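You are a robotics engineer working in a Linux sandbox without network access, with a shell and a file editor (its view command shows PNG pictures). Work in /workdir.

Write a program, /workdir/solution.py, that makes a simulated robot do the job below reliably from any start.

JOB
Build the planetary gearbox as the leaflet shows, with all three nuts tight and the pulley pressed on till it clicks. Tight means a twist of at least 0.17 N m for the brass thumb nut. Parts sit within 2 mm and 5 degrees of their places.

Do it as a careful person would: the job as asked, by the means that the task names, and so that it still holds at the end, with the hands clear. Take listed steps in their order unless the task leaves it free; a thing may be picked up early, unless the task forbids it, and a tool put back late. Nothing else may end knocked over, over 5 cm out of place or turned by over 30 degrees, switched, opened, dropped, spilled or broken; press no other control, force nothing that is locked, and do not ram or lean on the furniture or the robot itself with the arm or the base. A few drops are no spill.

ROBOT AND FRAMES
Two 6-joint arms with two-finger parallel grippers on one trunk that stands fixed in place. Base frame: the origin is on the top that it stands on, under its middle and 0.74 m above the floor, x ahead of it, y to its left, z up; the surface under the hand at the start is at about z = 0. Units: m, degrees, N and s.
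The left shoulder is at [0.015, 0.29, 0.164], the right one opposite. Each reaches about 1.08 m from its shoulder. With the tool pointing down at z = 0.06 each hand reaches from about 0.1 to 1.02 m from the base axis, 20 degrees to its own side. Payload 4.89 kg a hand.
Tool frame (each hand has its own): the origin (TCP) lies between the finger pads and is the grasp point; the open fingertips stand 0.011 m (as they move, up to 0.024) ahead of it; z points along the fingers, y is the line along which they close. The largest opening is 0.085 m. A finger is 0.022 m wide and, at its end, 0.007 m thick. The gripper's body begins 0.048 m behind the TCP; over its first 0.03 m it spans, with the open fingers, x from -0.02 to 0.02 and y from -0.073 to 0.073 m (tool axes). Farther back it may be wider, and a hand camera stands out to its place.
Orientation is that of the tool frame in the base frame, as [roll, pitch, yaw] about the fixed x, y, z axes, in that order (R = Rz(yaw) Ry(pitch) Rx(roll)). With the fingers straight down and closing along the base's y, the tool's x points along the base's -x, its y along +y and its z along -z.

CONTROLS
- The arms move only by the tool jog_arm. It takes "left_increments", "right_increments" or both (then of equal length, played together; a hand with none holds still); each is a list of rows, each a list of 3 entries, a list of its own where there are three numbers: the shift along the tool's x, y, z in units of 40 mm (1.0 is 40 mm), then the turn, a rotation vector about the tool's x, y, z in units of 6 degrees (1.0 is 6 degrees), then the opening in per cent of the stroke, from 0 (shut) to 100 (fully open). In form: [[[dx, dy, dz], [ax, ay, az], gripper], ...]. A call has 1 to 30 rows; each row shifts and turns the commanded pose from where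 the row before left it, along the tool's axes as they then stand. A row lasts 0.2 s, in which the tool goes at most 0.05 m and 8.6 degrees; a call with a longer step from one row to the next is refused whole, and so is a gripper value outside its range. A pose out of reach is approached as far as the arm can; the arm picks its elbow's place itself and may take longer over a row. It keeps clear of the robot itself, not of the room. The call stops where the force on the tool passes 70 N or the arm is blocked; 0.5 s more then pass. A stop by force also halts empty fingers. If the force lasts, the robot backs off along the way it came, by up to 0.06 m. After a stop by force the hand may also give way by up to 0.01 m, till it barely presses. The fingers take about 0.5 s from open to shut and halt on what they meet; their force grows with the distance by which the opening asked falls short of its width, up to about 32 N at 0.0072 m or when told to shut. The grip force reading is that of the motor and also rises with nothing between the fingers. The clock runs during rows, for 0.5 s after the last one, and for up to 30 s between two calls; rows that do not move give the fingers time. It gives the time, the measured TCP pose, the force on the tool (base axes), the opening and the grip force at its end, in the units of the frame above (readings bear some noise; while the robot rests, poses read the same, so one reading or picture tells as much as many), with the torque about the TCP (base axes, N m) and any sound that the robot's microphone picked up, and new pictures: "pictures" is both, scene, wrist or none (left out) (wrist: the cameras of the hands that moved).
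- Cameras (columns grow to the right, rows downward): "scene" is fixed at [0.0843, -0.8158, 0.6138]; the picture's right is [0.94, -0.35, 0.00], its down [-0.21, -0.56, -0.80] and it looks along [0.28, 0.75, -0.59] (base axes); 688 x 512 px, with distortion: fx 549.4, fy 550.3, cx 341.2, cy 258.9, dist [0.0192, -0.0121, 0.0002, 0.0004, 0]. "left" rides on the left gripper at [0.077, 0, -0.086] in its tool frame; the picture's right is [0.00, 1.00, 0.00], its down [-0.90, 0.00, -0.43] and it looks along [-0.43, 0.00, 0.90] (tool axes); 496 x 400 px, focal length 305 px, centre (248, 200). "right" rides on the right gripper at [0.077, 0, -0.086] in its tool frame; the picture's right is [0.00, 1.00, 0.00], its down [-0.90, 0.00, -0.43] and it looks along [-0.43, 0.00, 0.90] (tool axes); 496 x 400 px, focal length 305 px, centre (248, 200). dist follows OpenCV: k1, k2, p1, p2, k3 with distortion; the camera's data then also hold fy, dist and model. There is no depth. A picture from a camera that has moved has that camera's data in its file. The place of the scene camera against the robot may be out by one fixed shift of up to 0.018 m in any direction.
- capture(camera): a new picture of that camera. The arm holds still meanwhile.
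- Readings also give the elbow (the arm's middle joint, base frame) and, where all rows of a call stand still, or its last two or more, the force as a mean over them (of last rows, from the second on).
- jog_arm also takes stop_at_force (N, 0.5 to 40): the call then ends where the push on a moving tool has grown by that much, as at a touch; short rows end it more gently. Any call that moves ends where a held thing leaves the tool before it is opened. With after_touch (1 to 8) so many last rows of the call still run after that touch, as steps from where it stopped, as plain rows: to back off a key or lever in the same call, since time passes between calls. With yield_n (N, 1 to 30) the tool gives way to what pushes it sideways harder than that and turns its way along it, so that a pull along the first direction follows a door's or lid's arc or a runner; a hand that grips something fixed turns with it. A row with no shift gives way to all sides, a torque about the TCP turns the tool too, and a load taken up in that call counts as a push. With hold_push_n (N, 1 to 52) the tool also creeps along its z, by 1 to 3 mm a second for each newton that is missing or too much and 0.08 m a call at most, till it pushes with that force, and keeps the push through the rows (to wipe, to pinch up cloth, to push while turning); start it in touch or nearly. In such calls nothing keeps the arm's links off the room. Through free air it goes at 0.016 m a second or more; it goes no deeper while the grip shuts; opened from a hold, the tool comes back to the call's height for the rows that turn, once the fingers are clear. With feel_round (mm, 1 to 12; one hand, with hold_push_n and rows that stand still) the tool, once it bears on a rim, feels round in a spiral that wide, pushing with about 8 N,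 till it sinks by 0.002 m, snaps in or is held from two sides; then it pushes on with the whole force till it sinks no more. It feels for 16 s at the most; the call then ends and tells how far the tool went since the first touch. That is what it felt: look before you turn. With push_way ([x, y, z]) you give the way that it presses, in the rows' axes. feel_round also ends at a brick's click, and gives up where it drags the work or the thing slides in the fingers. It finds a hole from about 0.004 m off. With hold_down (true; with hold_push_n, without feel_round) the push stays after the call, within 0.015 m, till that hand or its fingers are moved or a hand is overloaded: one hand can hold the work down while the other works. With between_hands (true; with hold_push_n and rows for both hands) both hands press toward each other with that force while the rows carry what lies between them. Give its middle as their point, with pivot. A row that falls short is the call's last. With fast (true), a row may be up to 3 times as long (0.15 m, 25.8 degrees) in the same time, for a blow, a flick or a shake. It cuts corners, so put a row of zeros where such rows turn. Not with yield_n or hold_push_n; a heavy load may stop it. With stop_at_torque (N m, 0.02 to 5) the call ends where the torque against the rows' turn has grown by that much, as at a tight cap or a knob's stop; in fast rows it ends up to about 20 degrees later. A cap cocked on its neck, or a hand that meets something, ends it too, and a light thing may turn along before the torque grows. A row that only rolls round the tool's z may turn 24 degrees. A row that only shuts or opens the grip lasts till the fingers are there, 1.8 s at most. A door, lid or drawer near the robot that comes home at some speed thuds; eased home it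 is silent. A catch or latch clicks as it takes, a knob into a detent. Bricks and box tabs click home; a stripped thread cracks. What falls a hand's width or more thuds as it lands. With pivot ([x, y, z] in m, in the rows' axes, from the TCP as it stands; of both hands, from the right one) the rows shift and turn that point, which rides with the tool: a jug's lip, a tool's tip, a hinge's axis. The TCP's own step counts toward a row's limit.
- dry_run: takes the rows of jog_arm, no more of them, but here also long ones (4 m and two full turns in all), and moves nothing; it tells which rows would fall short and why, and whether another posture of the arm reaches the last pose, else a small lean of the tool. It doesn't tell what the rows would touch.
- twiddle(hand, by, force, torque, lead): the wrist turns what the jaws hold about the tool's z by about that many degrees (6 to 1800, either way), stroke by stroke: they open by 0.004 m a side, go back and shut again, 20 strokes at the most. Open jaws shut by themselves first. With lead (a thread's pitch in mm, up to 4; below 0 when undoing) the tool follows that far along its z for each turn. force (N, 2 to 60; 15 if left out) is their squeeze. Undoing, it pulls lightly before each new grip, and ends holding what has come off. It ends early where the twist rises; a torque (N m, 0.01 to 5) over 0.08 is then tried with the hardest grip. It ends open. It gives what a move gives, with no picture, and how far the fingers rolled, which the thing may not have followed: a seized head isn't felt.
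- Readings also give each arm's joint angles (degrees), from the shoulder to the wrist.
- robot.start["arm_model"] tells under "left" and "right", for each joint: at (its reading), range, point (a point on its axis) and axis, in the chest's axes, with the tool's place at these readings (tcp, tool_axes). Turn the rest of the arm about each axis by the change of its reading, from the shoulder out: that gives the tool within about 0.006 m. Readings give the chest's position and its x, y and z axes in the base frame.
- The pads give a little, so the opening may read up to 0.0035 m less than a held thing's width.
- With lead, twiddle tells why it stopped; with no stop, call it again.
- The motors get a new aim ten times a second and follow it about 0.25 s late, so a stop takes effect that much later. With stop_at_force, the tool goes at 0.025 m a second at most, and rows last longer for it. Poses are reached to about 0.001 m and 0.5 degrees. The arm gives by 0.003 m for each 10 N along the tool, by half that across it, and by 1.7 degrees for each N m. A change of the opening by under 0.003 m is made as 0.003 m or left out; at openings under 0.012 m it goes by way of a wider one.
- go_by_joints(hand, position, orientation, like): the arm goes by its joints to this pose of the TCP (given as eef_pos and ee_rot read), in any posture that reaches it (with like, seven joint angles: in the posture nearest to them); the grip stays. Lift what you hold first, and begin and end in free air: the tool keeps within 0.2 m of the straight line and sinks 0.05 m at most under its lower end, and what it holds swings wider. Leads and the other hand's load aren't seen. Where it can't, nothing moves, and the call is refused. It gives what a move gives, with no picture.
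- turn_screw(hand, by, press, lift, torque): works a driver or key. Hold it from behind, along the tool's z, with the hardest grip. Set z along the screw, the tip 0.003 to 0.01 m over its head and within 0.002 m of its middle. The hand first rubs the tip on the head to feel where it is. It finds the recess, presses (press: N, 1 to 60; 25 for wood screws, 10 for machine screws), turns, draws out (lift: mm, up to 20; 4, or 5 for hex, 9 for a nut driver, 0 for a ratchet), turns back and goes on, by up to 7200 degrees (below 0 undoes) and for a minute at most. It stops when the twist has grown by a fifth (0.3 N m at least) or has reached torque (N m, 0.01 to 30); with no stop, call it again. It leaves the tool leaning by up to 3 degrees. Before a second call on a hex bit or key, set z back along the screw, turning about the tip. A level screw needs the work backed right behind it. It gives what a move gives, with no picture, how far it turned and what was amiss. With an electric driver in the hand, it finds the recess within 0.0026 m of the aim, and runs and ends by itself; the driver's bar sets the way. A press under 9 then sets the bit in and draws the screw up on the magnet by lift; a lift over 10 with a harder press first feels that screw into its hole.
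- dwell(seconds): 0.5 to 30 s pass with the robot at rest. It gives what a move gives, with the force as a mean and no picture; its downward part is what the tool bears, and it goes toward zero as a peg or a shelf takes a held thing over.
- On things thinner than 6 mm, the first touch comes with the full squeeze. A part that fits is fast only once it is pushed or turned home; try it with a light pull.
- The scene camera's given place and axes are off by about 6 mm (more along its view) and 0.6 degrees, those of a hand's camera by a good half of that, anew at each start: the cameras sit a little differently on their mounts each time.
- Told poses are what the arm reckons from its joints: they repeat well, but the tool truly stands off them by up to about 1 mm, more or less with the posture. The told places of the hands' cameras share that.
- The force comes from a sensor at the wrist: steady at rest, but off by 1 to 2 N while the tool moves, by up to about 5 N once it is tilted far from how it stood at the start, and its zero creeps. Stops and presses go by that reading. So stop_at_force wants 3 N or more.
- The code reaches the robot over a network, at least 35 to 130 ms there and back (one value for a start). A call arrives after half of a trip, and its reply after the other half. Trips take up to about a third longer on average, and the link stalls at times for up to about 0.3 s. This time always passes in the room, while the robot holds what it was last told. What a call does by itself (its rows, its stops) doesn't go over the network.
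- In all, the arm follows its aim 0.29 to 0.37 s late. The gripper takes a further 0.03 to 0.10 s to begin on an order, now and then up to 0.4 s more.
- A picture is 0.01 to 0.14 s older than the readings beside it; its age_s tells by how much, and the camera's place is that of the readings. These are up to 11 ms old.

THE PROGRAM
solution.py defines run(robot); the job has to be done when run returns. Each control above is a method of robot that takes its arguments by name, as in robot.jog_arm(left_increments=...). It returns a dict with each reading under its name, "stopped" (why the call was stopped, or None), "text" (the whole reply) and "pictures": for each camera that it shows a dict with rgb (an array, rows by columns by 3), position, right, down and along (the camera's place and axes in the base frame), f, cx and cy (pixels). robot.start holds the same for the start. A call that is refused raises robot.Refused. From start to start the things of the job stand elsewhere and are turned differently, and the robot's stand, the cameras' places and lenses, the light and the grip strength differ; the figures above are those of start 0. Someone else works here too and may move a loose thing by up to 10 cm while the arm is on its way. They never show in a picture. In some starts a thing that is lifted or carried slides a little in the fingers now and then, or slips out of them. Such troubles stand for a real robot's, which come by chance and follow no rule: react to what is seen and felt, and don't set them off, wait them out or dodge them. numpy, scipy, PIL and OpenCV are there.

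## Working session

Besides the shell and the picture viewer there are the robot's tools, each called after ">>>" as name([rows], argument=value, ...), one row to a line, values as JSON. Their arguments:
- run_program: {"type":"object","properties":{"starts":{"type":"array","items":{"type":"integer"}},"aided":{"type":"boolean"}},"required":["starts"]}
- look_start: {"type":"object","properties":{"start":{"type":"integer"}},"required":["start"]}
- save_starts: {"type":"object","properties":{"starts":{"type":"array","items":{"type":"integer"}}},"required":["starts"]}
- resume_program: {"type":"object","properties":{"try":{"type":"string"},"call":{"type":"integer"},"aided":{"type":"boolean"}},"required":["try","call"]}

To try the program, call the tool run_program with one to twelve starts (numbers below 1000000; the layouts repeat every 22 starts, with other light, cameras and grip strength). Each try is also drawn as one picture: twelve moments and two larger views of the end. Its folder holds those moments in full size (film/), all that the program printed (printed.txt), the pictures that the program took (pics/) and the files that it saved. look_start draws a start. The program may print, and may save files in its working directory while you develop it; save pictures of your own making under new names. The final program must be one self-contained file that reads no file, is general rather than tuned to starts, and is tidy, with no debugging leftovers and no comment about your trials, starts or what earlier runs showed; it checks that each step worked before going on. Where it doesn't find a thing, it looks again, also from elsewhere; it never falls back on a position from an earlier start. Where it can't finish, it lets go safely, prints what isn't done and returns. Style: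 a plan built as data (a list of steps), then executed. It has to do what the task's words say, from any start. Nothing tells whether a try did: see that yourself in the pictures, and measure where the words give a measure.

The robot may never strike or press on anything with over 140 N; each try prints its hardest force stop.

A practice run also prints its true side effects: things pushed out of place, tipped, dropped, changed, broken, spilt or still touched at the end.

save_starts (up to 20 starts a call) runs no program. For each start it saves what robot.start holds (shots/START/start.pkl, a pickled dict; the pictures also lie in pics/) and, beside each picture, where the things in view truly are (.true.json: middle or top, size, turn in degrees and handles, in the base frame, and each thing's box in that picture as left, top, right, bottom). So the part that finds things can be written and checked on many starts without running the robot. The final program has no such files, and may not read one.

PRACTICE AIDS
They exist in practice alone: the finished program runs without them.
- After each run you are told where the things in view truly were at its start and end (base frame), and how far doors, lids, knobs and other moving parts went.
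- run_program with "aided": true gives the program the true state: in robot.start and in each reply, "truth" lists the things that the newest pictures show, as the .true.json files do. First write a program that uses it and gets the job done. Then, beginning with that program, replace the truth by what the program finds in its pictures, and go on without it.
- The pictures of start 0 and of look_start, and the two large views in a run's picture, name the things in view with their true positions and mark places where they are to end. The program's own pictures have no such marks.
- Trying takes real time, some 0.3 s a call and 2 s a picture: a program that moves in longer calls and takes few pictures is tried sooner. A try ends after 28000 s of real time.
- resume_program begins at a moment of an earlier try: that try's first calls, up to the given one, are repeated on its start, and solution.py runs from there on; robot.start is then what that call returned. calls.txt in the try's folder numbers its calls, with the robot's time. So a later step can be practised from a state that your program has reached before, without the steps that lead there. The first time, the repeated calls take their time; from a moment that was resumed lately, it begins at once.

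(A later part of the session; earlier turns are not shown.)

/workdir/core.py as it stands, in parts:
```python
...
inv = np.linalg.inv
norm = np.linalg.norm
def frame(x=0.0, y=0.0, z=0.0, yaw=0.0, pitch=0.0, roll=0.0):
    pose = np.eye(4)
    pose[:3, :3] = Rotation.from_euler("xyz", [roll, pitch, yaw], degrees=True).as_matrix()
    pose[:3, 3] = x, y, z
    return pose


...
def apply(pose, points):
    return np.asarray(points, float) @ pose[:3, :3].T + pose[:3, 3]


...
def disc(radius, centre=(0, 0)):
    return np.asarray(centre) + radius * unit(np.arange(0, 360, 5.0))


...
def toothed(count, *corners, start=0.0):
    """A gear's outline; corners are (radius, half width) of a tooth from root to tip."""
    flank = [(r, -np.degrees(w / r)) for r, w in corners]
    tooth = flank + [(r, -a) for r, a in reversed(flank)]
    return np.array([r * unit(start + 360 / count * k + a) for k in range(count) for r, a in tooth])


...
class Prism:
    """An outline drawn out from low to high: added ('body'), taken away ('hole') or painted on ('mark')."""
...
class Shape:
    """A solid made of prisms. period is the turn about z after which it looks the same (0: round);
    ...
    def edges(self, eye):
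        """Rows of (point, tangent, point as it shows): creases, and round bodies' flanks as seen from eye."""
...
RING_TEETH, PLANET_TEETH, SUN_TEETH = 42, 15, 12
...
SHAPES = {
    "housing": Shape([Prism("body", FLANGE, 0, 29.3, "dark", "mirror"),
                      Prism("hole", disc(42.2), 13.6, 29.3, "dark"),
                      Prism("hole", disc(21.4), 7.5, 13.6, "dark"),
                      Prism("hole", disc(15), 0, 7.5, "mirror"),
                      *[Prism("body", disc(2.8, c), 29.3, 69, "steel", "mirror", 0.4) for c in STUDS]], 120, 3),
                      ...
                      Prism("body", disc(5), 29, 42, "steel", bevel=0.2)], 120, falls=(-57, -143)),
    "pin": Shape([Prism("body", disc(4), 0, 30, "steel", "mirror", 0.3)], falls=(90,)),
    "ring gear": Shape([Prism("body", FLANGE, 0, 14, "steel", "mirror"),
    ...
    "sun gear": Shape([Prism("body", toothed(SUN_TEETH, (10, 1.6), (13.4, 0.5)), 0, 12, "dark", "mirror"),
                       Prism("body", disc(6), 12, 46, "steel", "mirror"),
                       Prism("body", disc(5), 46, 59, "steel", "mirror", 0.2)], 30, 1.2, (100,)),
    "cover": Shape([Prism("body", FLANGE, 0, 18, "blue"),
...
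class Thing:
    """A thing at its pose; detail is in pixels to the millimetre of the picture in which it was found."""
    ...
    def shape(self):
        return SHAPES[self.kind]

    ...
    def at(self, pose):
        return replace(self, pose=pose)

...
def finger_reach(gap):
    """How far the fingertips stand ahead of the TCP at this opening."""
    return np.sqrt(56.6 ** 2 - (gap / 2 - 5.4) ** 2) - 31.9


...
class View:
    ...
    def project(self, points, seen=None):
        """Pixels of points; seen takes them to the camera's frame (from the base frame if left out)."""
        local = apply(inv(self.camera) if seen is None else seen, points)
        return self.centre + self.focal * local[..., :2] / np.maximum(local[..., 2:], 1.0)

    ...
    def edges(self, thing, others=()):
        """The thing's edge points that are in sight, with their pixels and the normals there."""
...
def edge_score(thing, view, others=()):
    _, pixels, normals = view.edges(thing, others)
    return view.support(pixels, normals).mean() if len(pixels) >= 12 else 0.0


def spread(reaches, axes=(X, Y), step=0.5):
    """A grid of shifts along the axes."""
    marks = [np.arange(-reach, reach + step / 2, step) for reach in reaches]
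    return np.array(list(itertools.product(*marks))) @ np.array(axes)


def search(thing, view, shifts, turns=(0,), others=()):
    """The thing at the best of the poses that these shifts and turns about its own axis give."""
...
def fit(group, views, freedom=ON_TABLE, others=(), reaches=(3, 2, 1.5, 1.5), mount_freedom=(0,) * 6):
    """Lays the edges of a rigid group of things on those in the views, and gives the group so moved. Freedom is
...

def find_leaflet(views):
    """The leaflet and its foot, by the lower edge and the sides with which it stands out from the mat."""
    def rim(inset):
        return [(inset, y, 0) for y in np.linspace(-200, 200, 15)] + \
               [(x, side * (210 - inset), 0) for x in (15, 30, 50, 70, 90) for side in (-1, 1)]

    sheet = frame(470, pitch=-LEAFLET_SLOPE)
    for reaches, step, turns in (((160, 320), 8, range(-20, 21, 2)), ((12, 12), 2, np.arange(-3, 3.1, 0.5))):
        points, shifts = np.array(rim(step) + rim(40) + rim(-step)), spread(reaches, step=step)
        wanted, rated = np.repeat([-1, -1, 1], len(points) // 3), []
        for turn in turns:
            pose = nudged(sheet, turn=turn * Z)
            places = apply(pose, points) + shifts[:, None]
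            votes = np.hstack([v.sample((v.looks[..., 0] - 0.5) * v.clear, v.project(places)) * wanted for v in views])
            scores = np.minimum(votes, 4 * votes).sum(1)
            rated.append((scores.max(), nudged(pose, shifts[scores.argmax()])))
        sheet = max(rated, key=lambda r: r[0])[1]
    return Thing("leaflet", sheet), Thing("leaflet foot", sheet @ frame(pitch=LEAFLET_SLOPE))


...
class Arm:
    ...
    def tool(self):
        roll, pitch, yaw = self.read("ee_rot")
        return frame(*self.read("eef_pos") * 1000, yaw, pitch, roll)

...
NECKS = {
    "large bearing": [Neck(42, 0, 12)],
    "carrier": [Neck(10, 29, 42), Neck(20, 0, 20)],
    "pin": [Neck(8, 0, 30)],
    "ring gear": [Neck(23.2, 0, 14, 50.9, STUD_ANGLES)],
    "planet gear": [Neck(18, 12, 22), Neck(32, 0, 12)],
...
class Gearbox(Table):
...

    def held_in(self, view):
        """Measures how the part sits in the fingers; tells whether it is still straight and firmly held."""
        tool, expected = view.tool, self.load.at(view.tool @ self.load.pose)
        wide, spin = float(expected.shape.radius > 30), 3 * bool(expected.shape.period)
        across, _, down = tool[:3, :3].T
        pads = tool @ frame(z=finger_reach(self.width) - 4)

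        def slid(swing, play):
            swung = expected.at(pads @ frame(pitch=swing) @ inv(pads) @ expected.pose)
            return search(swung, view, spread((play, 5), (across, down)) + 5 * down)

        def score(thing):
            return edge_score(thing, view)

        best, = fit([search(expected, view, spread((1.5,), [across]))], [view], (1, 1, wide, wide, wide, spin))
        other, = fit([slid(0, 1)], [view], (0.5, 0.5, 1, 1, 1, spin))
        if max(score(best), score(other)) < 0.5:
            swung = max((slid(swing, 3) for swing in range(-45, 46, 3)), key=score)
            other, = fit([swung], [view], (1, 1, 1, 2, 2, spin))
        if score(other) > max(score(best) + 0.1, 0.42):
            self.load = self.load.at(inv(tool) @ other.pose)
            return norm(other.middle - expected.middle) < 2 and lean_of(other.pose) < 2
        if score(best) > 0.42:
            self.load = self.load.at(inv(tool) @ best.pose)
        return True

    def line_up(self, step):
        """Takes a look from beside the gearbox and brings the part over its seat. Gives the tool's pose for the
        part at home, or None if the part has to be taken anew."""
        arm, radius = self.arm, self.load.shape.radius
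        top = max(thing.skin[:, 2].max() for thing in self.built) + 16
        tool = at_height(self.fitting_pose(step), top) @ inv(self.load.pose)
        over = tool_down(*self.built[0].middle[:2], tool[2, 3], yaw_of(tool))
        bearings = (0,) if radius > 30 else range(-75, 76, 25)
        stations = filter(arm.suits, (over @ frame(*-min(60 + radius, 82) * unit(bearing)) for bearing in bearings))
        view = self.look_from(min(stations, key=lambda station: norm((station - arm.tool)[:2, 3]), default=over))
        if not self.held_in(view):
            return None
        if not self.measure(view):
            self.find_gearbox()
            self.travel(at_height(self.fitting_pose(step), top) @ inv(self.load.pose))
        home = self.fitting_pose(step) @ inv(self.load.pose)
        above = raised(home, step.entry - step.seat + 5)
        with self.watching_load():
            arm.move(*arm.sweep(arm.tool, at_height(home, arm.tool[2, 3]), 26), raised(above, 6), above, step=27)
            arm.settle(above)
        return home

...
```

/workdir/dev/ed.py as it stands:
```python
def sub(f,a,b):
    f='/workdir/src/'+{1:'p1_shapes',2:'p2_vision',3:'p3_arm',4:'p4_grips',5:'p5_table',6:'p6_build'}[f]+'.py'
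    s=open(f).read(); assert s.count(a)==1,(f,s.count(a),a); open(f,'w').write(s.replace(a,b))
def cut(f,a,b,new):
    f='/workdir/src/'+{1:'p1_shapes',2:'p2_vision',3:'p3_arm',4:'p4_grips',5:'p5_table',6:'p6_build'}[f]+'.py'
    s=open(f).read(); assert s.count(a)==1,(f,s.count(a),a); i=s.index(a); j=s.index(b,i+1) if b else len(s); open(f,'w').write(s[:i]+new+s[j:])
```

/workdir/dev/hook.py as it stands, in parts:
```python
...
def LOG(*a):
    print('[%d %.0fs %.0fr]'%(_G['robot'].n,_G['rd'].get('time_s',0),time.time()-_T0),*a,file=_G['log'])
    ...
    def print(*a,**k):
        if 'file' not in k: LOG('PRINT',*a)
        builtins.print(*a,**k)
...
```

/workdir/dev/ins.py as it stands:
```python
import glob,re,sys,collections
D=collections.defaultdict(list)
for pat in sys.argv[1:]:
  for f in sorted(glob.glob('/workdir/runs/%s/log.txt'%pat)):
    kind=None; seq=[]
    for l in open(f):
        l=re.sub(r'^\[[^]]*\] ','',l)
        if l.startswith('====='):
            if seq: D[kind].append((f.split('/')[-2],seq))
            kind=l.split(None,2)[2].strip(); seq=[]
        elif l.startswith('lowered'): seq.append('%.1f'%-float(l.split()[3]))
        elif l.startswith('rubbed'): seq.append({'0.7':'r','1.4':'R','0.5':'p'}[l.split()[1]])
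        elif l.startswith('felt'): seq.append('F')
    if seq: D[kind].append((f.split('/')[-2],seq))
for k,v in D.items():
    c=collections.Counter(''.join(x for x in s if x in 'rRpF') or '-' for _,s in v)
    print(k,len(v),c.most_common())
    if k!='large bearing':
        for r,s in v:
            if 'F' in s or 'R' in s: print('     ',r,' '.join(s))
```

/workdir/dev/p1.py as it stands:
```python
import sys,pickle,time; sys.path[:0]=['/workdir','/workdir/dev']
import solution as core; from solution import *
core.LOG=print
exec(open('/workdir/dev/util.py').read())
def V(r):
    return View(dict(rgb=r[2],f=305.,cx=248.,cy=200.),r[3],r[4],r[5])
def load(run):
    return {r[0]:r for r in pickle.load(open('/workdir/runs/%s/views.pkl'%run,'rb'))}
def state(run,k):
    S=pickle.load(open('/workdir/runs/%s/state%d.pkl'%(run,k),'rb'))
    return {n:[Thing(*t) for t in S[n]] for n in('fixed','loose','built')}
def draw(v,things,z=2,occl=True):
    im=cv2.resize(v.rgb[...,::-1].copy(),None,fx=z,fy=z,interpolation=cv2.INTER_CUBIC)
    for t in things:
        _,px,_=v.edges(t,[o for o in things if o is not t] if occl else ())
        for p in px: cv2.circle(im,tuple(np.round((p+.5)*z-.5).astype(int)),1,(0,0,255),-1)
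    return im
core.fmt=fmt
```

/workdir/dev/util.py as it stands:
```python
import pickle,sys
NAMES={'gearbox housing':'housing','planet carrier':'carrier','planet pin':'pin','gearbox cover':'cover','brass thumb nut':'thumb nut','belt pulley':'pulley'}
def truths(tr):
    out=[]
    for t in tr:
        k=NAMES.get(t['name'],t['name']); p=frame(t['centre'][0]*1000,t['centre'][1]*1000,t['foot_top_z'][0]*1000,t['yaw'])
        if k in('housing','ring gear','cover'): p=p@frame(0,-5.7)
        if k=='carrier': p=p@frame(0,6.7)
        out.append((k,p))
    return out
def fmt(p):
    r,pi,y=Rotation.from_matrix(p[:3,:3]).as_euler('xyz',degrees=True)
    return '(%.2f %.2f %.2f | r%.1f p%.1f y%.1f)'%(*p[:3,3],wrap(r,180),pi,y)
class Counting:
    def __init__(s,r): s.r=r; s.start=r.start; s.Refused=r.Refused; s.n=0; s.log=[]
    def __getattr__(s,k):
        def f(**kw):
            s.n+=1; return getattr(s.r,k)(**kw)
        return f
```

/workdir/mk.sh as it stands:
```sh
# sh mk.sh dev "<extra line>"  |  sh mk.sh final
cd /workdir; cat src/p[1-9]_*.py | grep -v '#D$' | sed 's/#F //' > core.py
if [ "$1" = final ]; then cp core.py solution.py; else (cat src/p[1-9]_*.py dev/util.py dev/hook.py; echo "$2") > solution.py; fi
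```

View /workdir/v/sv.png

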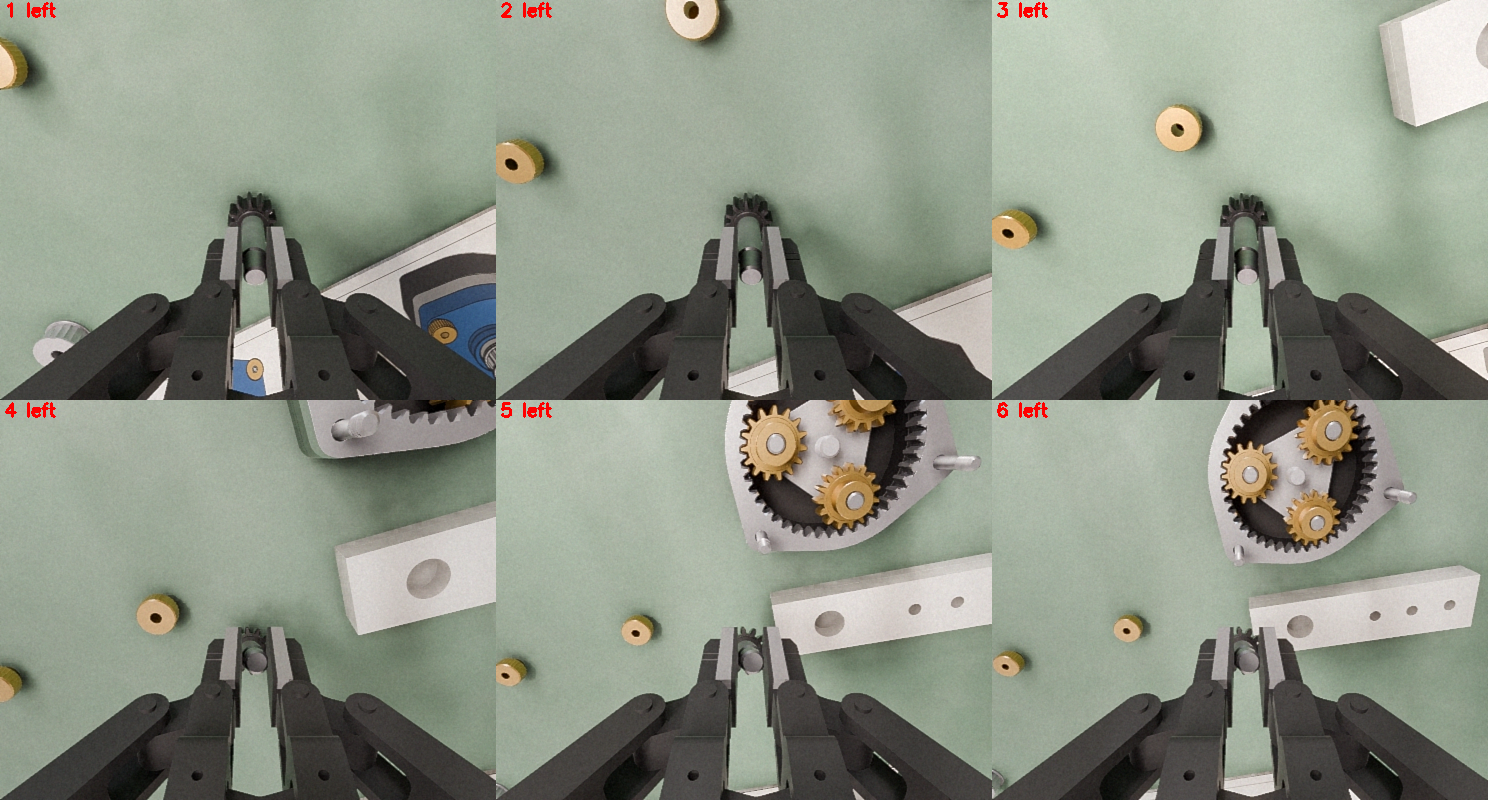

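```bash
cd /workdir && cat > dev/heldset.py <<'E'
# collects every in-hand look of the logged runs: (run, n, kind, expected pose in the tool, view record, old scores)
import sys,re,glob; sys.path.insert(0,'/workdir/dev')
from p1 import *
def parse(s):
    x,y,z,r,p,w=map(float,re.match(r'\((\S+) (\S+) (\S+) \| r(\S+) p(\S+) y(\S+)\)',s).groups())
    return frame(x,y,z,w,p,r+180)
def heldset(pat):
    out=[]
    for f in sorted(glob.glob('/workdir/runs/%s/log.txt'%pat)):
        run=f.split('/')[-2]; D=None; kind=None
        for l in open(f):
            m=re.search(r'===== \d+ (.*)',l)
            if m: kind=m.group(1).strip()
            m=re.match(r'\[(\d+) .*?\] held (\(.*?\)) best (\(.*?\)) other (\(.*?\)) \[(\S+) +(\S+) *\]',l)
            if m:
                try: D=D or load(run)
                except Exception: break
                n=int(m.group(1))
                if n in D: out.append((run,n,kind,parse(m.group(2)),D[n],float(m.group(5)),float(m.group(6)),parse(m.group(3)),parse(m.group(4))))
    return out
E
cat > /tmp/a.py <<'E'
import sys; sys.path.insert(0,'/workdir/dev')
from heldset import *
H=heldset('02[1-6]_*')
print(len(H))
for k in NECKS:
    s=sorted((h[5],h[6],h[0][4:],h[1]) for h in H if h[2]==k)
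    print(k,len(s),s[:6])
ims=[]
for run,n in(('026_start351',113),('026_start330',None),('026_start338',222)):
    h=[h for h in H if h[0]==run and (h[1]==n if n else h[2]=='pin' and h[5]<0.45)][0]
    v=V(h[4])
    for P in (h[3],h[8]):
        z=2 if h[2]=='ring gear' else 6
        im=draw(v,[Thing(h[2],v.tool@P)],z)
        c=(v.project(Thing(h[2],v.tool@h[3]).middle)*z).astype(int); c=np.clip(c,240,np.array(im.shape[1::-1])-240)
        ims.append(im[c[1]-240:c[1]+240,c[0]-240:c[0]+240])
cv2.imwrite('v/sv.png',np.vstack([np.hstack(ims[0::2]),np.hstack(ims[1::2])]))
E
python3 /tmp/a.py
```

```text
363
large bearing 24 [(0.67, 0.68, 'start201', 28), (0.68, 0.7, 'start254', 65), (0.68, 0.71, 'start333', 39), (0.71, 0.72, 'start335', 28), (0.71, 0.72, 'start339', 28), (0.71, 0.72, 'start342', 67)]
carrier 25 [(0.3, 0.62, 'start340', 57), (0.49, 0.49, 'start330', 54), (0.49, 0.52, 'start333', 55), (0.52, 0.56, 'start201', 48), (0.53, 0.53, 'start335', 53), (0.54, 0.54, 'start338', 81)]
pin 86 [(0.0, 0.0, 'start342', 107), (0.0, 0.52, 'start341', 69), (0.0, 0.58, 'start337', 95), (0.0, 0.65, 'start351', 71), (0.32, 0.5, 'start201', 64), (0.35, 0.58, 'start330', 201)]
ring gear 24 [(0.15, 0.6, 'start334', 139), (0.3, 0.33, 'start351', 113), (0.34, 0.66, 'start338', 148), (0.61, 0.61, 'start335', 107), (0.62, 0.62, 'start209', 140), (0.62, 0.62, 'start338', 160)]
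planet gear 63 [(0.49, 0.5, 'start343', 132), (0.5, 0.5, 'start343', 158), (0.5, 0.52, 'start333', 135), (0.51, 0.52, 'start209', 154), (0.51, 0.52, 'start333', 162), (0.52, 0.52, 'start343', 144)]
sun gear 21 [(0.13, 0.32, 'start338', 222), (0.32, 0.3, 'start343', 183), (0.34, 0.36, 'start333', 176), (0.35, 0.39, 'start201', 177), (0.37, 0.42, 'start216', 187), (0.38, 0.41, 'start335', 181)]
cover 20 [(0.6, 0.6, 'start343', 200), (0.63, 0.63, 'start335', 195), (0.64, 0.64, 'start200', 197), (0.64, 0.64, 'start216', 202), (0.66, 0.66, 'start337', 191), (0.67, 0.67, 'start213', 211)]
thumb nut 61 [(0.64, 0.66, 'start343', 263), (0.67, 0.68, 'start335', 208), (0.68, 0.69, 'start343', 218), (0.69, 0.69, 'start200', 236), (0.69, 0.69, 'start343', 246), (0.69, 0.7, 'start209', 262)]
small bearing 20 [(0.59, 0.64, 'start343', 282), (0.65, 0.66, 'start337', 295), (0.66, 0.67, 'start200', 262), (0.67, 0.68, 'start216', 257), (0.68, 0.69, 'start342', 289), (0.68, 0.7, 'start215', 235)]
pulley 19 [(0.62, 0.64, 'start335', 275), (0.65, 0.64, 'start200', 278), (0.65, 0.65, 'start203', 268), (0.65, 0.65, 'start343', 306), (0.66, 0.66, 'start216', 271), (0.66, 0.68, 'start217', 306)]
```

View /workdir/v/sv.png

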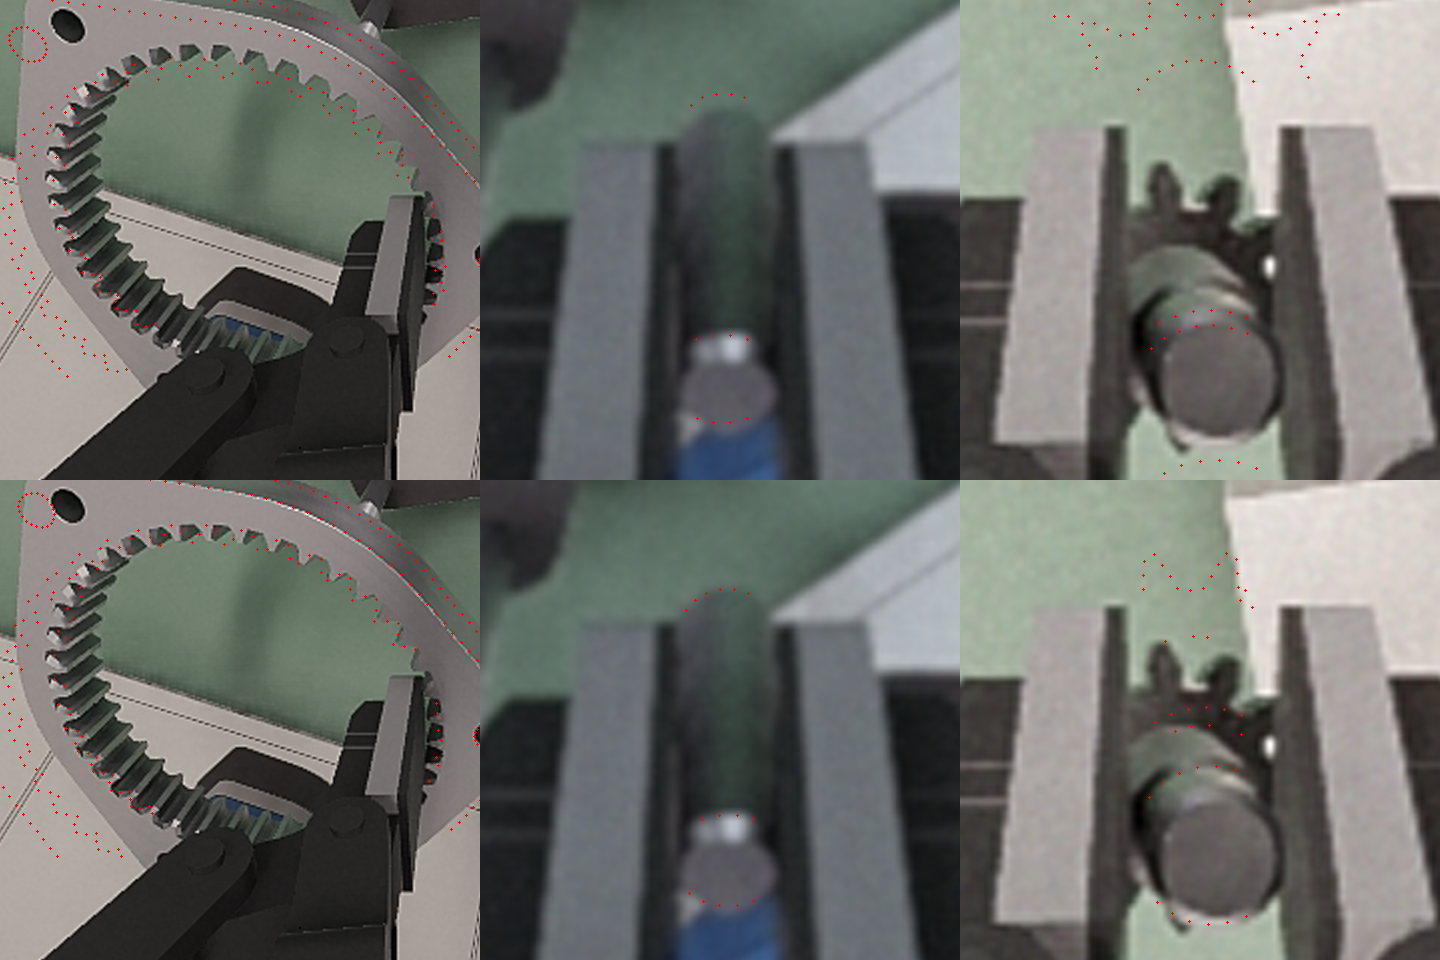

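```bash
cd /workdir && cat > /tmp/a.py <<'E'
import sys; sys.path.insert(0,'/workdir/dev')
from heldset import *
H=heldset('02[1-6]_*')
ims=[]; seen=0
for h in H:
    if h[2]=='pin' and (h[5]<0.42 or h[6]>h[5]+0.1) or h[2]=='carrier' and h[5]<0.4 or h[2]=='sun gear' and h[5]<0.36:
        if h[0]=='026_start330':
            seen+=1
            if seen>1: continue
        v=V(h[4]); z=4
        print(h[0],h[1],h[2],h[5],h[6],fmt(h[3]),fmt(h[8]),len(v.edges(Thing(h[2],v.tool@h[3]))[1]),round(v.gap,1))
        im=draw(v,[Thing(h[2],v.tool@h[3])],z)
        c=np.array([248,245])*z
        im=im[c[1]-200:c[1]+200,c[0]-120:c[0]+120].copy(); cv2.putText(im,h[0][9:]+' %d'%h[1],(4,16),0,0.6,(0,0,255),2); ims.append(im)
    elif h[6]>h[5]+0.08: print('--',h[0],h[1],h[2],h[5],h[6],fmt(h[3]),fmt(h[8]))
while len(ims)%6: ims.append(ims[0]*0)
cv2.imwrite('v/sv.png',np.vstack([np.hstack(ims[i:i+6]) for i in range(0,len(ims),6)]))
E
python3 /tmp/a.py
```

```text
021_start200 75 pin 0.4 0.55 (0.01 -0.00 38.70 | r-0.2 p0.1 y135.2) (-0.78 0.08 38.66 | r-2.2 p1.8 y135.1) 15 8.2
021_start201 64 pin 0.32 0.5 (-0.06 0.00 38.90 | r-0.2 p-0.2 y-179.9) (-1.10 0.14 40.20 | r-0.2 p0.2 y-179.9) 13 8.0
-- 021_start201 79 pin 0.53 0.63 (-0.54 0.00 38.50 | r-0.1 p0.2 y164.7) (-1.95 0.22 39.69 | r0.0 p1.0 y164.7)
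021_start201 177 sun gear 0.35 0.39 (0.07 -0.00 51.50 | r0.0 p0.0 y135.3) (-19.80 0.25 49.66 | r-31.6 p28.6 y127.6) 95 12.0
021_start203 85 pin 0.53 0.66 (0.54 0.00 38.90 | r0.1 p0.1 y179.6) (-0.76 0.04 39.93 | r0.2 p0.9 y179.6) 13 8.0
021_start204 103 pin 0.58 0.76 (0.16 0.00 38.80 | r0.2 p0.1 y165.1) (-1.20 0.20 40.22 | r0.0 p0.9 y165.1) 15 8.1
-- 021_start204 117 pin 0.64 0.73 (-0.24 0.00 38.60 | r0.4 p-0.1 y-164.7) (-1.56 0.08 40.32 | r0.5 p0.5 y-164.7)
021_start209 77 pin 0.38 0.6 (-0.13 0.00 38.50 | r0.0 p-0.1 y119.8) (-1.47 -0.02 38.89 | r-2.3 p1.1 y119.7) 12 8.0
021_start209 89 pin 0.36 0.55 (-0.01 0.00 38.60 | r0.4 p-0.1 y135.3) (-1.31 0.11 38.50 | r-1.6 p1.5 y135.2) 14 8.0
021_start209 101 pin 0.39 0.48 (-0.02 0.00 38.60 | r-0.1 p-0.3 y134.8) (-0.85 0.12 38.44 | r-2.0 p1.4 y134.7) 13 8.0
021_start213 69 pin 0.41 0.61 (0.57 0.00 39.00 | r0.0 p-0.1 y164.7) (-0.73 0.05 41.41 | r0.1 p0.7 y164.7) 13 8.0
021_start213 92 pin 0.43 0.59 (-0.27 -0.00 38.70 | r-0.4 p0.1 y135.3) (-1.61 -0.08 39.57 | r-0.9 p0.8 y135.3) 13 8.0
021_start216 99 pin 0.53 0.64 (0.55 0.00 38.20 | r0.4 p0.0 y165.0) (-0.75 0.06 39.11 | r0.2 p0.7 y165.0) 15 8.2
026_start330 81 pin 0.4 0.53 (-0.01 0.00 38.80 | r0.1 p0.1 y-179.8) (-1.45 0.30 38.66 | r-0.1 p2.8 y-179.8) 13 8.1
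026_start333 176 sun gear 0.34 0.36 (-0.21 -0.00 51.70 | r-0.1 p-0.4 y135.1) (-2.34 0.09 55.43 | r1.4 p-1.3 y135.8) 92 11.6
-- 026_start334 139 ring gear 0.15 0.6 (0.09 -50.90 28.19 | r0.1 p-0.3 y179.8) (2.16 -50.61 32.39 | r2.0 p-0.1 y179.7)
026_start335 79 pin 0.57 0.68 (0.31 0.00 38.90 | r0.3 p-0.1 y-179.5) (-0.43 -0.12 38.84 | r0.3 p0.5 y-179.5) 13 8.1
026_start337 71 pin 0.45 0.6 (0.02 0.00 38.40 | r0.0 p-0.1 y150.2) (-1.27 -0.09 39.66 | r-0.2 p0.4 y150.2) 14 7.9
026_start337 83 pin 0.46 0.63 (-0.24 0.00 38.70 | r-0.1 p-0.2 y149.9) (-1.51 -0.15 40.40 | r-0.4 p0.2 y149.9) 14 7.9
026_start337 95 pin 0.0 0.58 (0.29 0.00 38.50 | r0.3 p0.0 y-165.2) (-0.94 -0.02 39.38 | r0.4 p0.6 y-165.2) 12 7.9
-- 026_start337 109 pin 0.61 0.71 (0.33 0.00 39.40 | r0.3 p-0.1 y134.9) (-0.92 0.09 40.66 | r-0.1 p0.2 y134.9)
-- 026_start338 148 ring gear 0.34 0.66 (-0.27 -50.90 28.48 | r-0.1 p0.2 y59.9) (0.06 -50.49 32.25 | r-1.7 p1.8 y60.1)
026_start338 222 sun gear 0.13 0.32 (0.33 0.00 51.60 | r-0.2 p-0.1 y135.1) (-14.76 -0.75 50.91 | r-17.8 p15.7 y132.4) 94 11.6
026_start340 57 carrier 0.3 0.62 (0.38 0.00 55.90 | r0.0 p-0.1 y165.2) (-0.75 -0.10 62.39 | r-0.2 p0.1 y162.0) 199 9.6
026_start341 69 pin 0.0 0.52 (0.51 -0.00 38.40 | r0.2 p-0.1 y105.3) (1.15 0.23 37.78 | r12.1 p-3.2 y105.0) 12 7.9
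026_start341 81 pin 0.55 0.7 (0.24 0.00 38.00 | r-0.1 p-0.2 y119.9) (-1.05 0.05 38.88 | r-0.6 p0.2 y119.9) 13 7.9
-- 026_start341 115 pin 0.59 0.67 (0.48 -0.00 38.60 | r0.3 p0.1 y134.6) (-0.88 0.20 39.25 | r-0.1 p0.7 y134.6)
026_start342 107 pin 0.0 0.0 (0.02 -0.00 38.70 | r0.0 p-0.1 y-179.7) (-1.46 -0.07 38.98 | r0.2 p1.8 y-179.7) 12 7.9
026_start343 183 sun gear 0.32 0.3 (-0.58 0.00 52.40 | r0.0 p-0.2 y-150.0) (-14.14 0.41 57.45 | r17.7 p26.4 y-146.1) 100 11.8
026_start351 71 pin 0.0 0.65 (1.00 0.00 38.89 | r0.4 p-0.2 y149.9) (-0.30 -0.14 40.09 | r0.1 p0.1 y149.9) 14 8.1
026_start351 99 pin 0.55 0.69 (-0.08 0.00 39.10 | r0.2 p0.0 y179.9) (-1.41 -0.01 40.24 | r0.4 p0.5 y179.9) 13 8.1
```

View /workdir/v/sv.png

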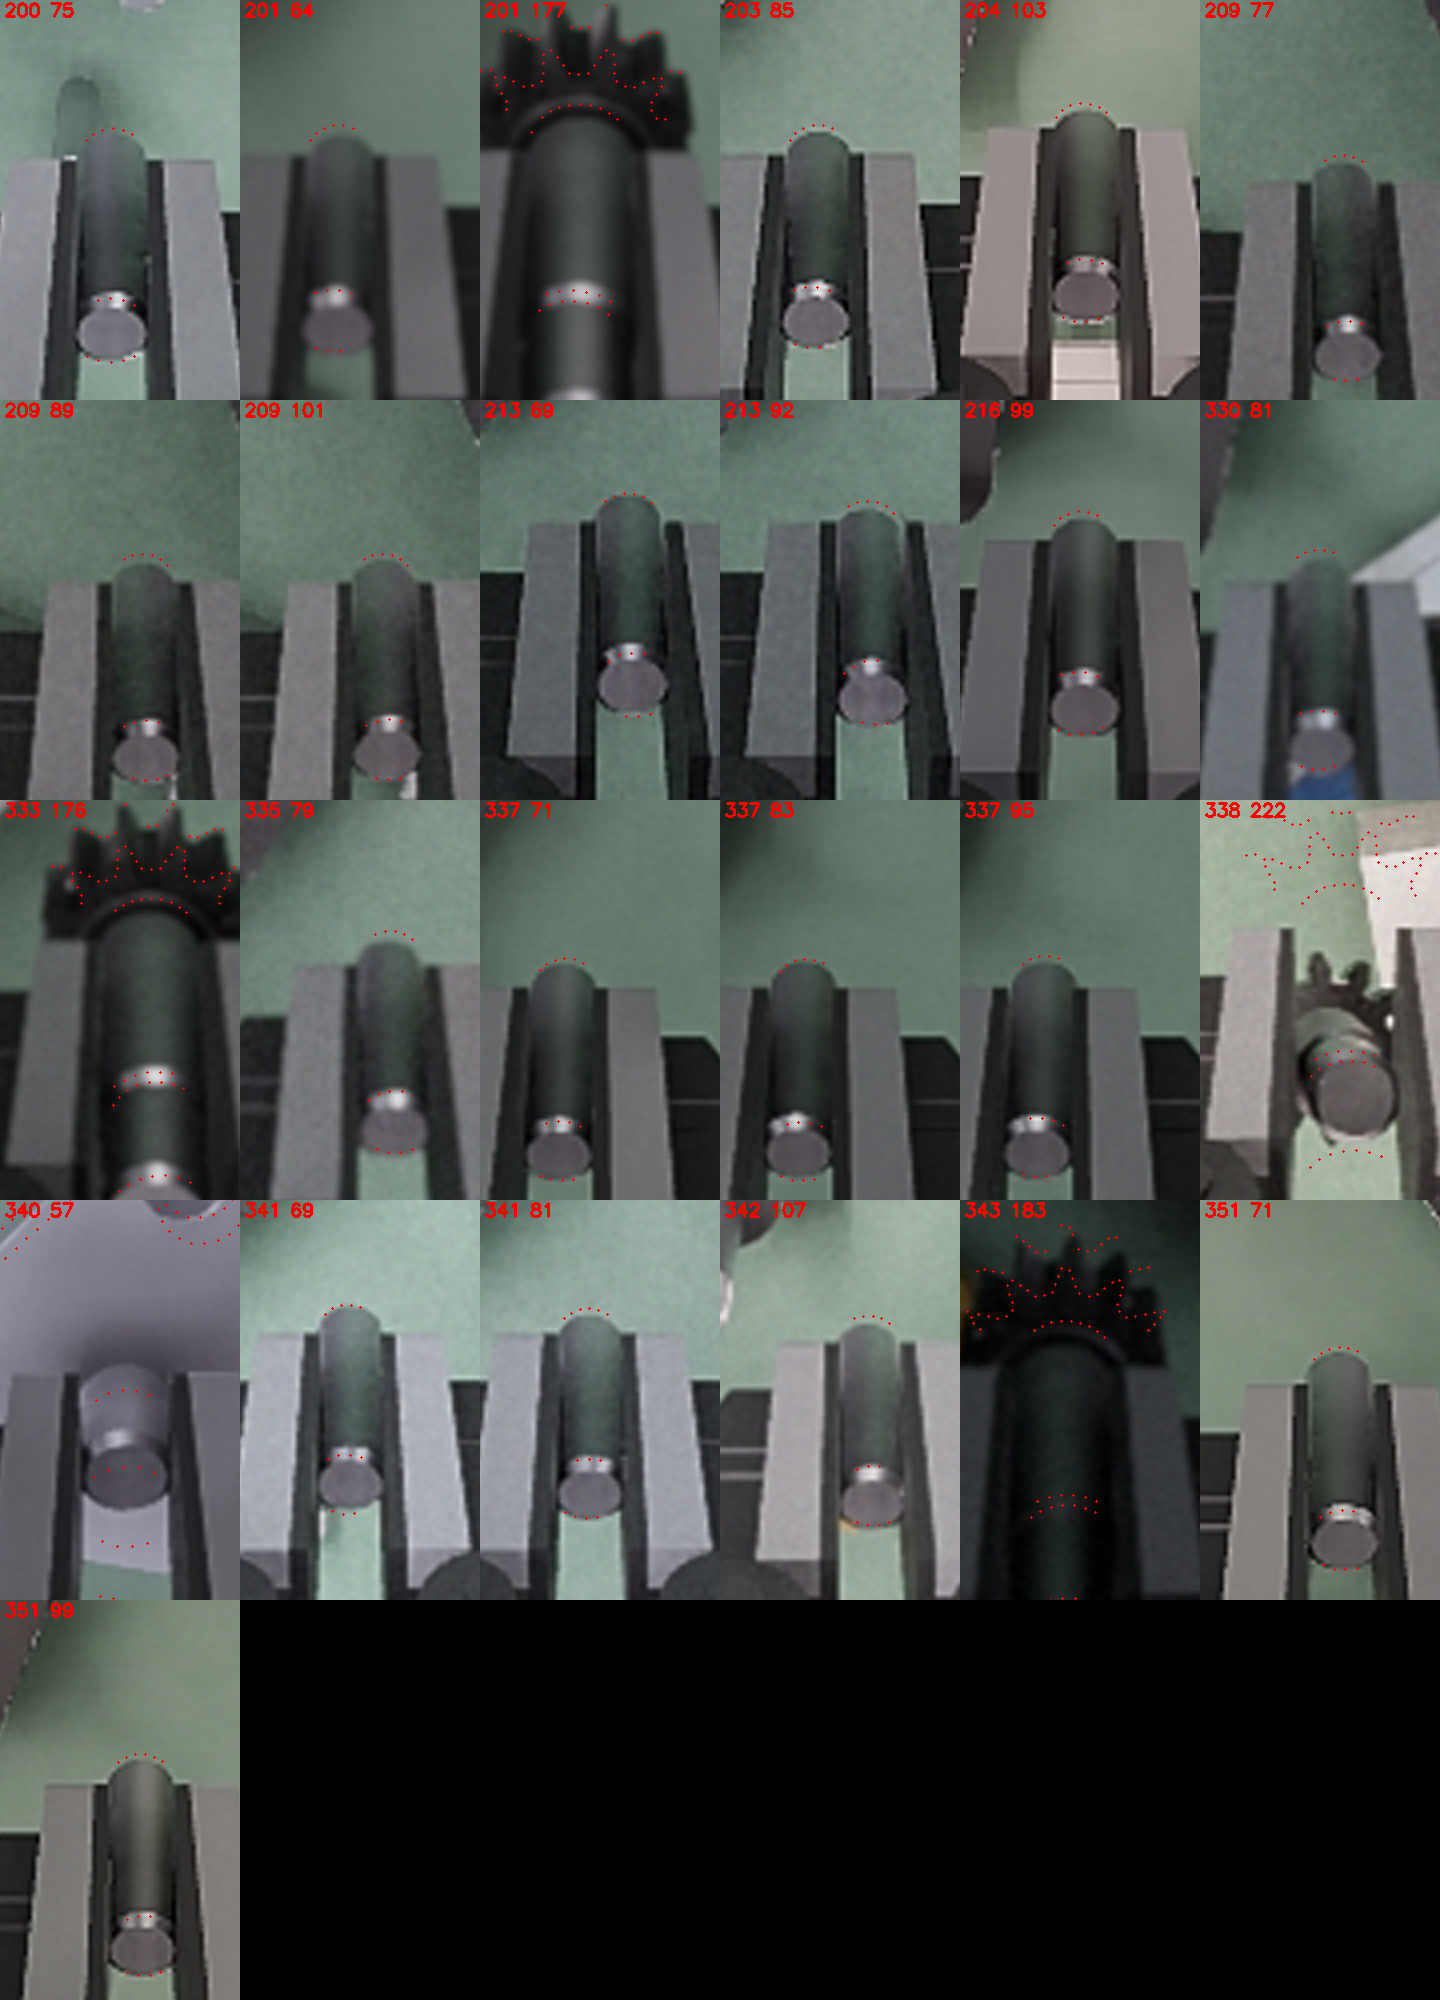

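```bash
cd /workdir && cat > /tmp/a.py <<'E'
import sys; sys.path.insert(0,'/workdir/dev')
from heldset import *
H=heldset('02[1-6]_*')
P=[(V(h[4]),h[3]) for h in H if h[2]=='pin' and not(h[0]=='026_start330' and h[1]>100)]
def test(kind,data):
    R=[]
    for v,p in data:
        e=Thing(kind,v.tool@p); ac,_,dn=v.tool[:3,:3].T
        b,=fit([search(e,v,spread((1.5,),[ac],0.25))],[v],(1,1,0,0,0,3*bool(e.shape.period)))
        o,=fit([search(e,v,spread((1.5,2),[ac,dn],0.25))],[v],(.5,.5,1,1,1,3*bool(e.shape.period)))
        R.append([edge_score(b,v),edge_score(o,v),(inv(v.tool)@b.pose-p)[0,3],(inv(v.tool)@b.pose-p)[1,3],(inv(v.tool)@o.pose-p)[2,3],len(v.edges(b)[1])])
    R=np.array(R); return 'best %.2f min %.2f other %.2f maxdiff %.2f dx %.2f+-%.2f dy %.2f+-%.2f dz %.2f n %d'%(R[:,0].mean(),R[:,0].min(),R[:,1].mean(),(R[:,1]-R[:,0]).max(),R[:,2].mean(),R[:,2].std(),R[:,3].mean(),R[:,3].std(),R[:,4].mean(),R[:,5].min())
for b in(0.3,0.5,0.6,0.7,0.8,1.0):
    SHAPES['pin']=Shape([Prism("body", disc(4), 0, 30, "steel", "mirror", b)],spacing=0.7)
    print('pin',b,test('pin',P))
S=[(V(h[4]),h[3]) for h in H if h[2]=='sun gear' and h[0]!='026_start338']
for b,c in((0.2,0),(0.6,0),(0.8,0),(0.6,0.5),(0.6,-0.5)):
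  for t in(12,):
    SHAPES['sun gear']=Shape([Prism("body", toothed(SUN_TEETH, (10, 1.6), (13.4, 0.5)), 0, t, "dark", "mirror"),
                       Prism("body", disc(6), t, 46+c, "steel", "mirror"),
                       Prism("body", disc(5), 46+c, 59, "steel", "mirror", b)], 30, 1.2, (100,))
    print('sun',b,c,t,test('sun gear',S))
E
python3 /tmp/a.py; python3 dev/ins.py '02[1-6]_*'
```

```text
pin 0.3 best 0.55 min 0.33 other 0.61 maxdiff 0.21 dx -0.59+-0.58 dy 0.03+-0.30 dz 1.15 n 20
pin 0.5 best 0.59 min 0.37 other 0.61 maxdiff 0.21 dx -0.63+-0.35 dy 0.02+-0.19 dz 0.36 n 23
pin 0.6 best 0.61 min 0.38 other 0.63 maxdiff 0.19 dx -0.57+-0.34 dy -0.03+-0.19 dz -0.37 n 23
pin 0.7 best 0.61 min 0.40 other 0.64 maxdiff 0.13 dx -0.54+-0.35 dy -0.06+-0.18 dz -1.09 n 24
pin 0.8 best 0.61 min 0.38 other 0.64 maxdiff 0.14 dx -0.54+-0.35 dy -0.09+-0.18 dz -1.44 n 24
pin 1.0 best 0.59 min 0.36 other 0.64 maxdiff 0.14 dx -0.46+-0.38 dy -0.11+-0.18 dz -1.84 n 26
sun 0.2 0 12 best 0.42 min 0.32 other 0.45 maxdiff 0.06 dx -0.40+-0.42 dy -0.02+-0.15 dz 0.66 n 91
sun 0.6 0 12 best 0.45 min 0.30 other 0.46 maxdiff 0.06 dx -0.33+-0.41 dy -0.01+-0.20 dz 0.24 n 95
sun 0.8 0 12 best 0.46 min 0.32 other 0.47 maxdiff 0.05 dx -0.32+-0.39 dy -0.03+-0.23 dz 0.15 n 96
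sun 0.6 0.5 12 best 0.44 min 0.31 other 0.45 maxdiff 0.05 dx -0.41+-0.40 dy -0.03+-0.23 dz 0.65 n 95
sun 0.6 -0.5 12 best 0.47 min 0.31 other 0.47 maxdiff 0.04 dx -0.36+-0.39 dy -0.05+-0.24 dz 0.20 n 94
large bearing 24 [('-', 10), ('rRF', 5), ('rF', 5), ('rR', 2), ('r', 2)]
carrier 24 [('-', 18), ('r', 4), ('rp', 1), ('rrrrrR', 1)]
      022_start254 19.1 r 14.3 r 12.3 r 9.8 r 2.6 r 2.5 R -2.4
pin 68 [('-', 60), ('r', 8)]
ring gear 22 [('-', 10), ('r', 8), ('p', 2), ('rp', 1), ('rrrRF', 1)]
      026_start351 31.9 r 14.8 r 4.1 r 4.0 R 3.1 F 2.8
planet gear 63 [('-', 53), ('r', 9), ('rRF', 1)]
      026_start340 3.0 r 2.7 R 2.2 F -0.0
sun gear 21 [('-', 14), ('r', 6), ('rrrr', 1)]
cover 20 [('-', 14), ('r', 3), ('rr', 2), ('rrr', 1)]
thumb nut 60 [('-', 59), ('r', 1)]
small bearing 19 [('-', 15), ('r', 4)]
pulley 19 [('-', 17), ('r', 2)]
```

```bash
cd /workdir/dev && cat > /tmp/e.py <<'E'
from ed import *
sub(1,'''"pin": Shape([Prism("body", disc(4), 0, 30, "steel", "mirror", 0.3)], falls=(90,)),''','''"pin": Shape([Prism("body", disc(4), 0, 30, "steel", "mirror", 0.55)], 0, 0.8, (90,)),''')
sub(1,'''Prism("body", disc(6), 12, 46, "steel", "mirror"),
                       Prism("body", disc(5), 46, 59, "steel", "mirror", 0.2)]''','''Prism("body", disc(6), 12, 45.5, "steel", "mirror"),
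                       Prism("body", disc(5), 45.5, 59, "steel", "mirror", 0.6)]''')
sub(2,'''def find_leaflet(views):''','''def in_fingers(expected, view):
    """The part that the fingers hold, and whether it is still as they took it or has slid or swung."""
    tool, wide, spin = view.tool, float(expected.shape.radius > 30), 3 * bool(expected.shape.period)
    pads = tool @ frame(z=finger_reach(view.gap) - 4)
    aside = apply(inv(tool), expected.middle)[1]

    def slid(swing, sag, play, depth):
        swung = expected.at(pads @ frame(pitch=swing, roll=sag * np.sign(aside)) @ inv(pads) @ expected.pose)
        return search(swung, view, spread((play, depth), (tool[:3, 0], swung.pose[:3, 2])) - depth * swung.pose[:3, 2])

    def likeness(thing):
        return edge_score(thing, view) - 1 / np.sqrt(len(view.edges(thing)[0]) + 1)

    kept, = fit([slid(0, 0, 1.5, 0)], [view], (1, 1, wide, wide, wide, spin))
    guesses = [slid(0, 0, 1, 10)]
    if edge_score(kept, view) < 0.5:
        sags = range(0, 19, 2) if abs(aside) > 20 else [0]
        guesses += [slid(swing, sag, 4, 10) for swing in range(-45, 46, 3) for sag in sags]
    moved = max((fit([guess], [view], (1, 1, 1, 2, 2, spin))[0] for guess in sorted(guesses, key=likeness)[-4:]),
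                key=likeness)
    LOG("held", fmt(inv(tool) @ expected.pose), "best", fmt(inv(tool) @ kept.pose), "other", fmt(inv(tool) @ moved.pose), np.round([edge_score(kept, view), edge_score(moved, view)], 2), round(likeness(moved) - likeness(kept), 2))  #D
    if likeness(moved) > likeness(kept) + 0.1 and norm(moved.skin - expected.skin, axis=1).max() > 3:
        return moved, False
    return kept if edge_score(kept, view) > 0.42 else expected, True


def find_leaflet(views):''')
cut(6,'''    def held_in(self, view):''','''    def line_up(''','')
sub(6,'''        if not self.held_in(view):
            return None
''','''        held, firm = in_fingers(self.load.at(view.tool @ self.load.pose), view)
        self.load = held.at(inv(view.tool) @ held.pose)
        if not firm:
            return None
''')
E
python3 /tmp/e.py; cd ..; sh mk.sh dev ""; cat > /tmp/a.py <<'E'
import sys; sys.path.insert(0,'/workdir/dev')
from heldset import *
H=heldset('02[1-6]_*'); last=[]
core.LOG=lambda *a: last.append(a)
t=time.time()
for h in H:
    v=V(h[4]); t0=time.time(); m,firm=in_fingers(Thing(h[2],v.tool@h[3]),v)
    if not firm or last[-1][-1]>0.06: print(h[0],h[1],h[2],firm,*last[-1][1:2],*last[-1][4:],round(time.time()-t0,1))
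print(time.time()-t)
E
python3 /tmp/a.py
```

```text
Traceback (most recent call last):
  File "/tmp/e.py", line 1, in <module>
    from ed import *
ModuleNotFoundError: No module named 'ed'
Traceback (most recent call last):
  File "/tmp/a.py", line 7, in <module>
    v=V(h[4]); t0=time.time(); m,firm=in_fingers(Thing(h[2],v.tool@h[3]),v)
                                      ^^^^^^^^^^
NameError: name 'in_fingers' is not defined
```

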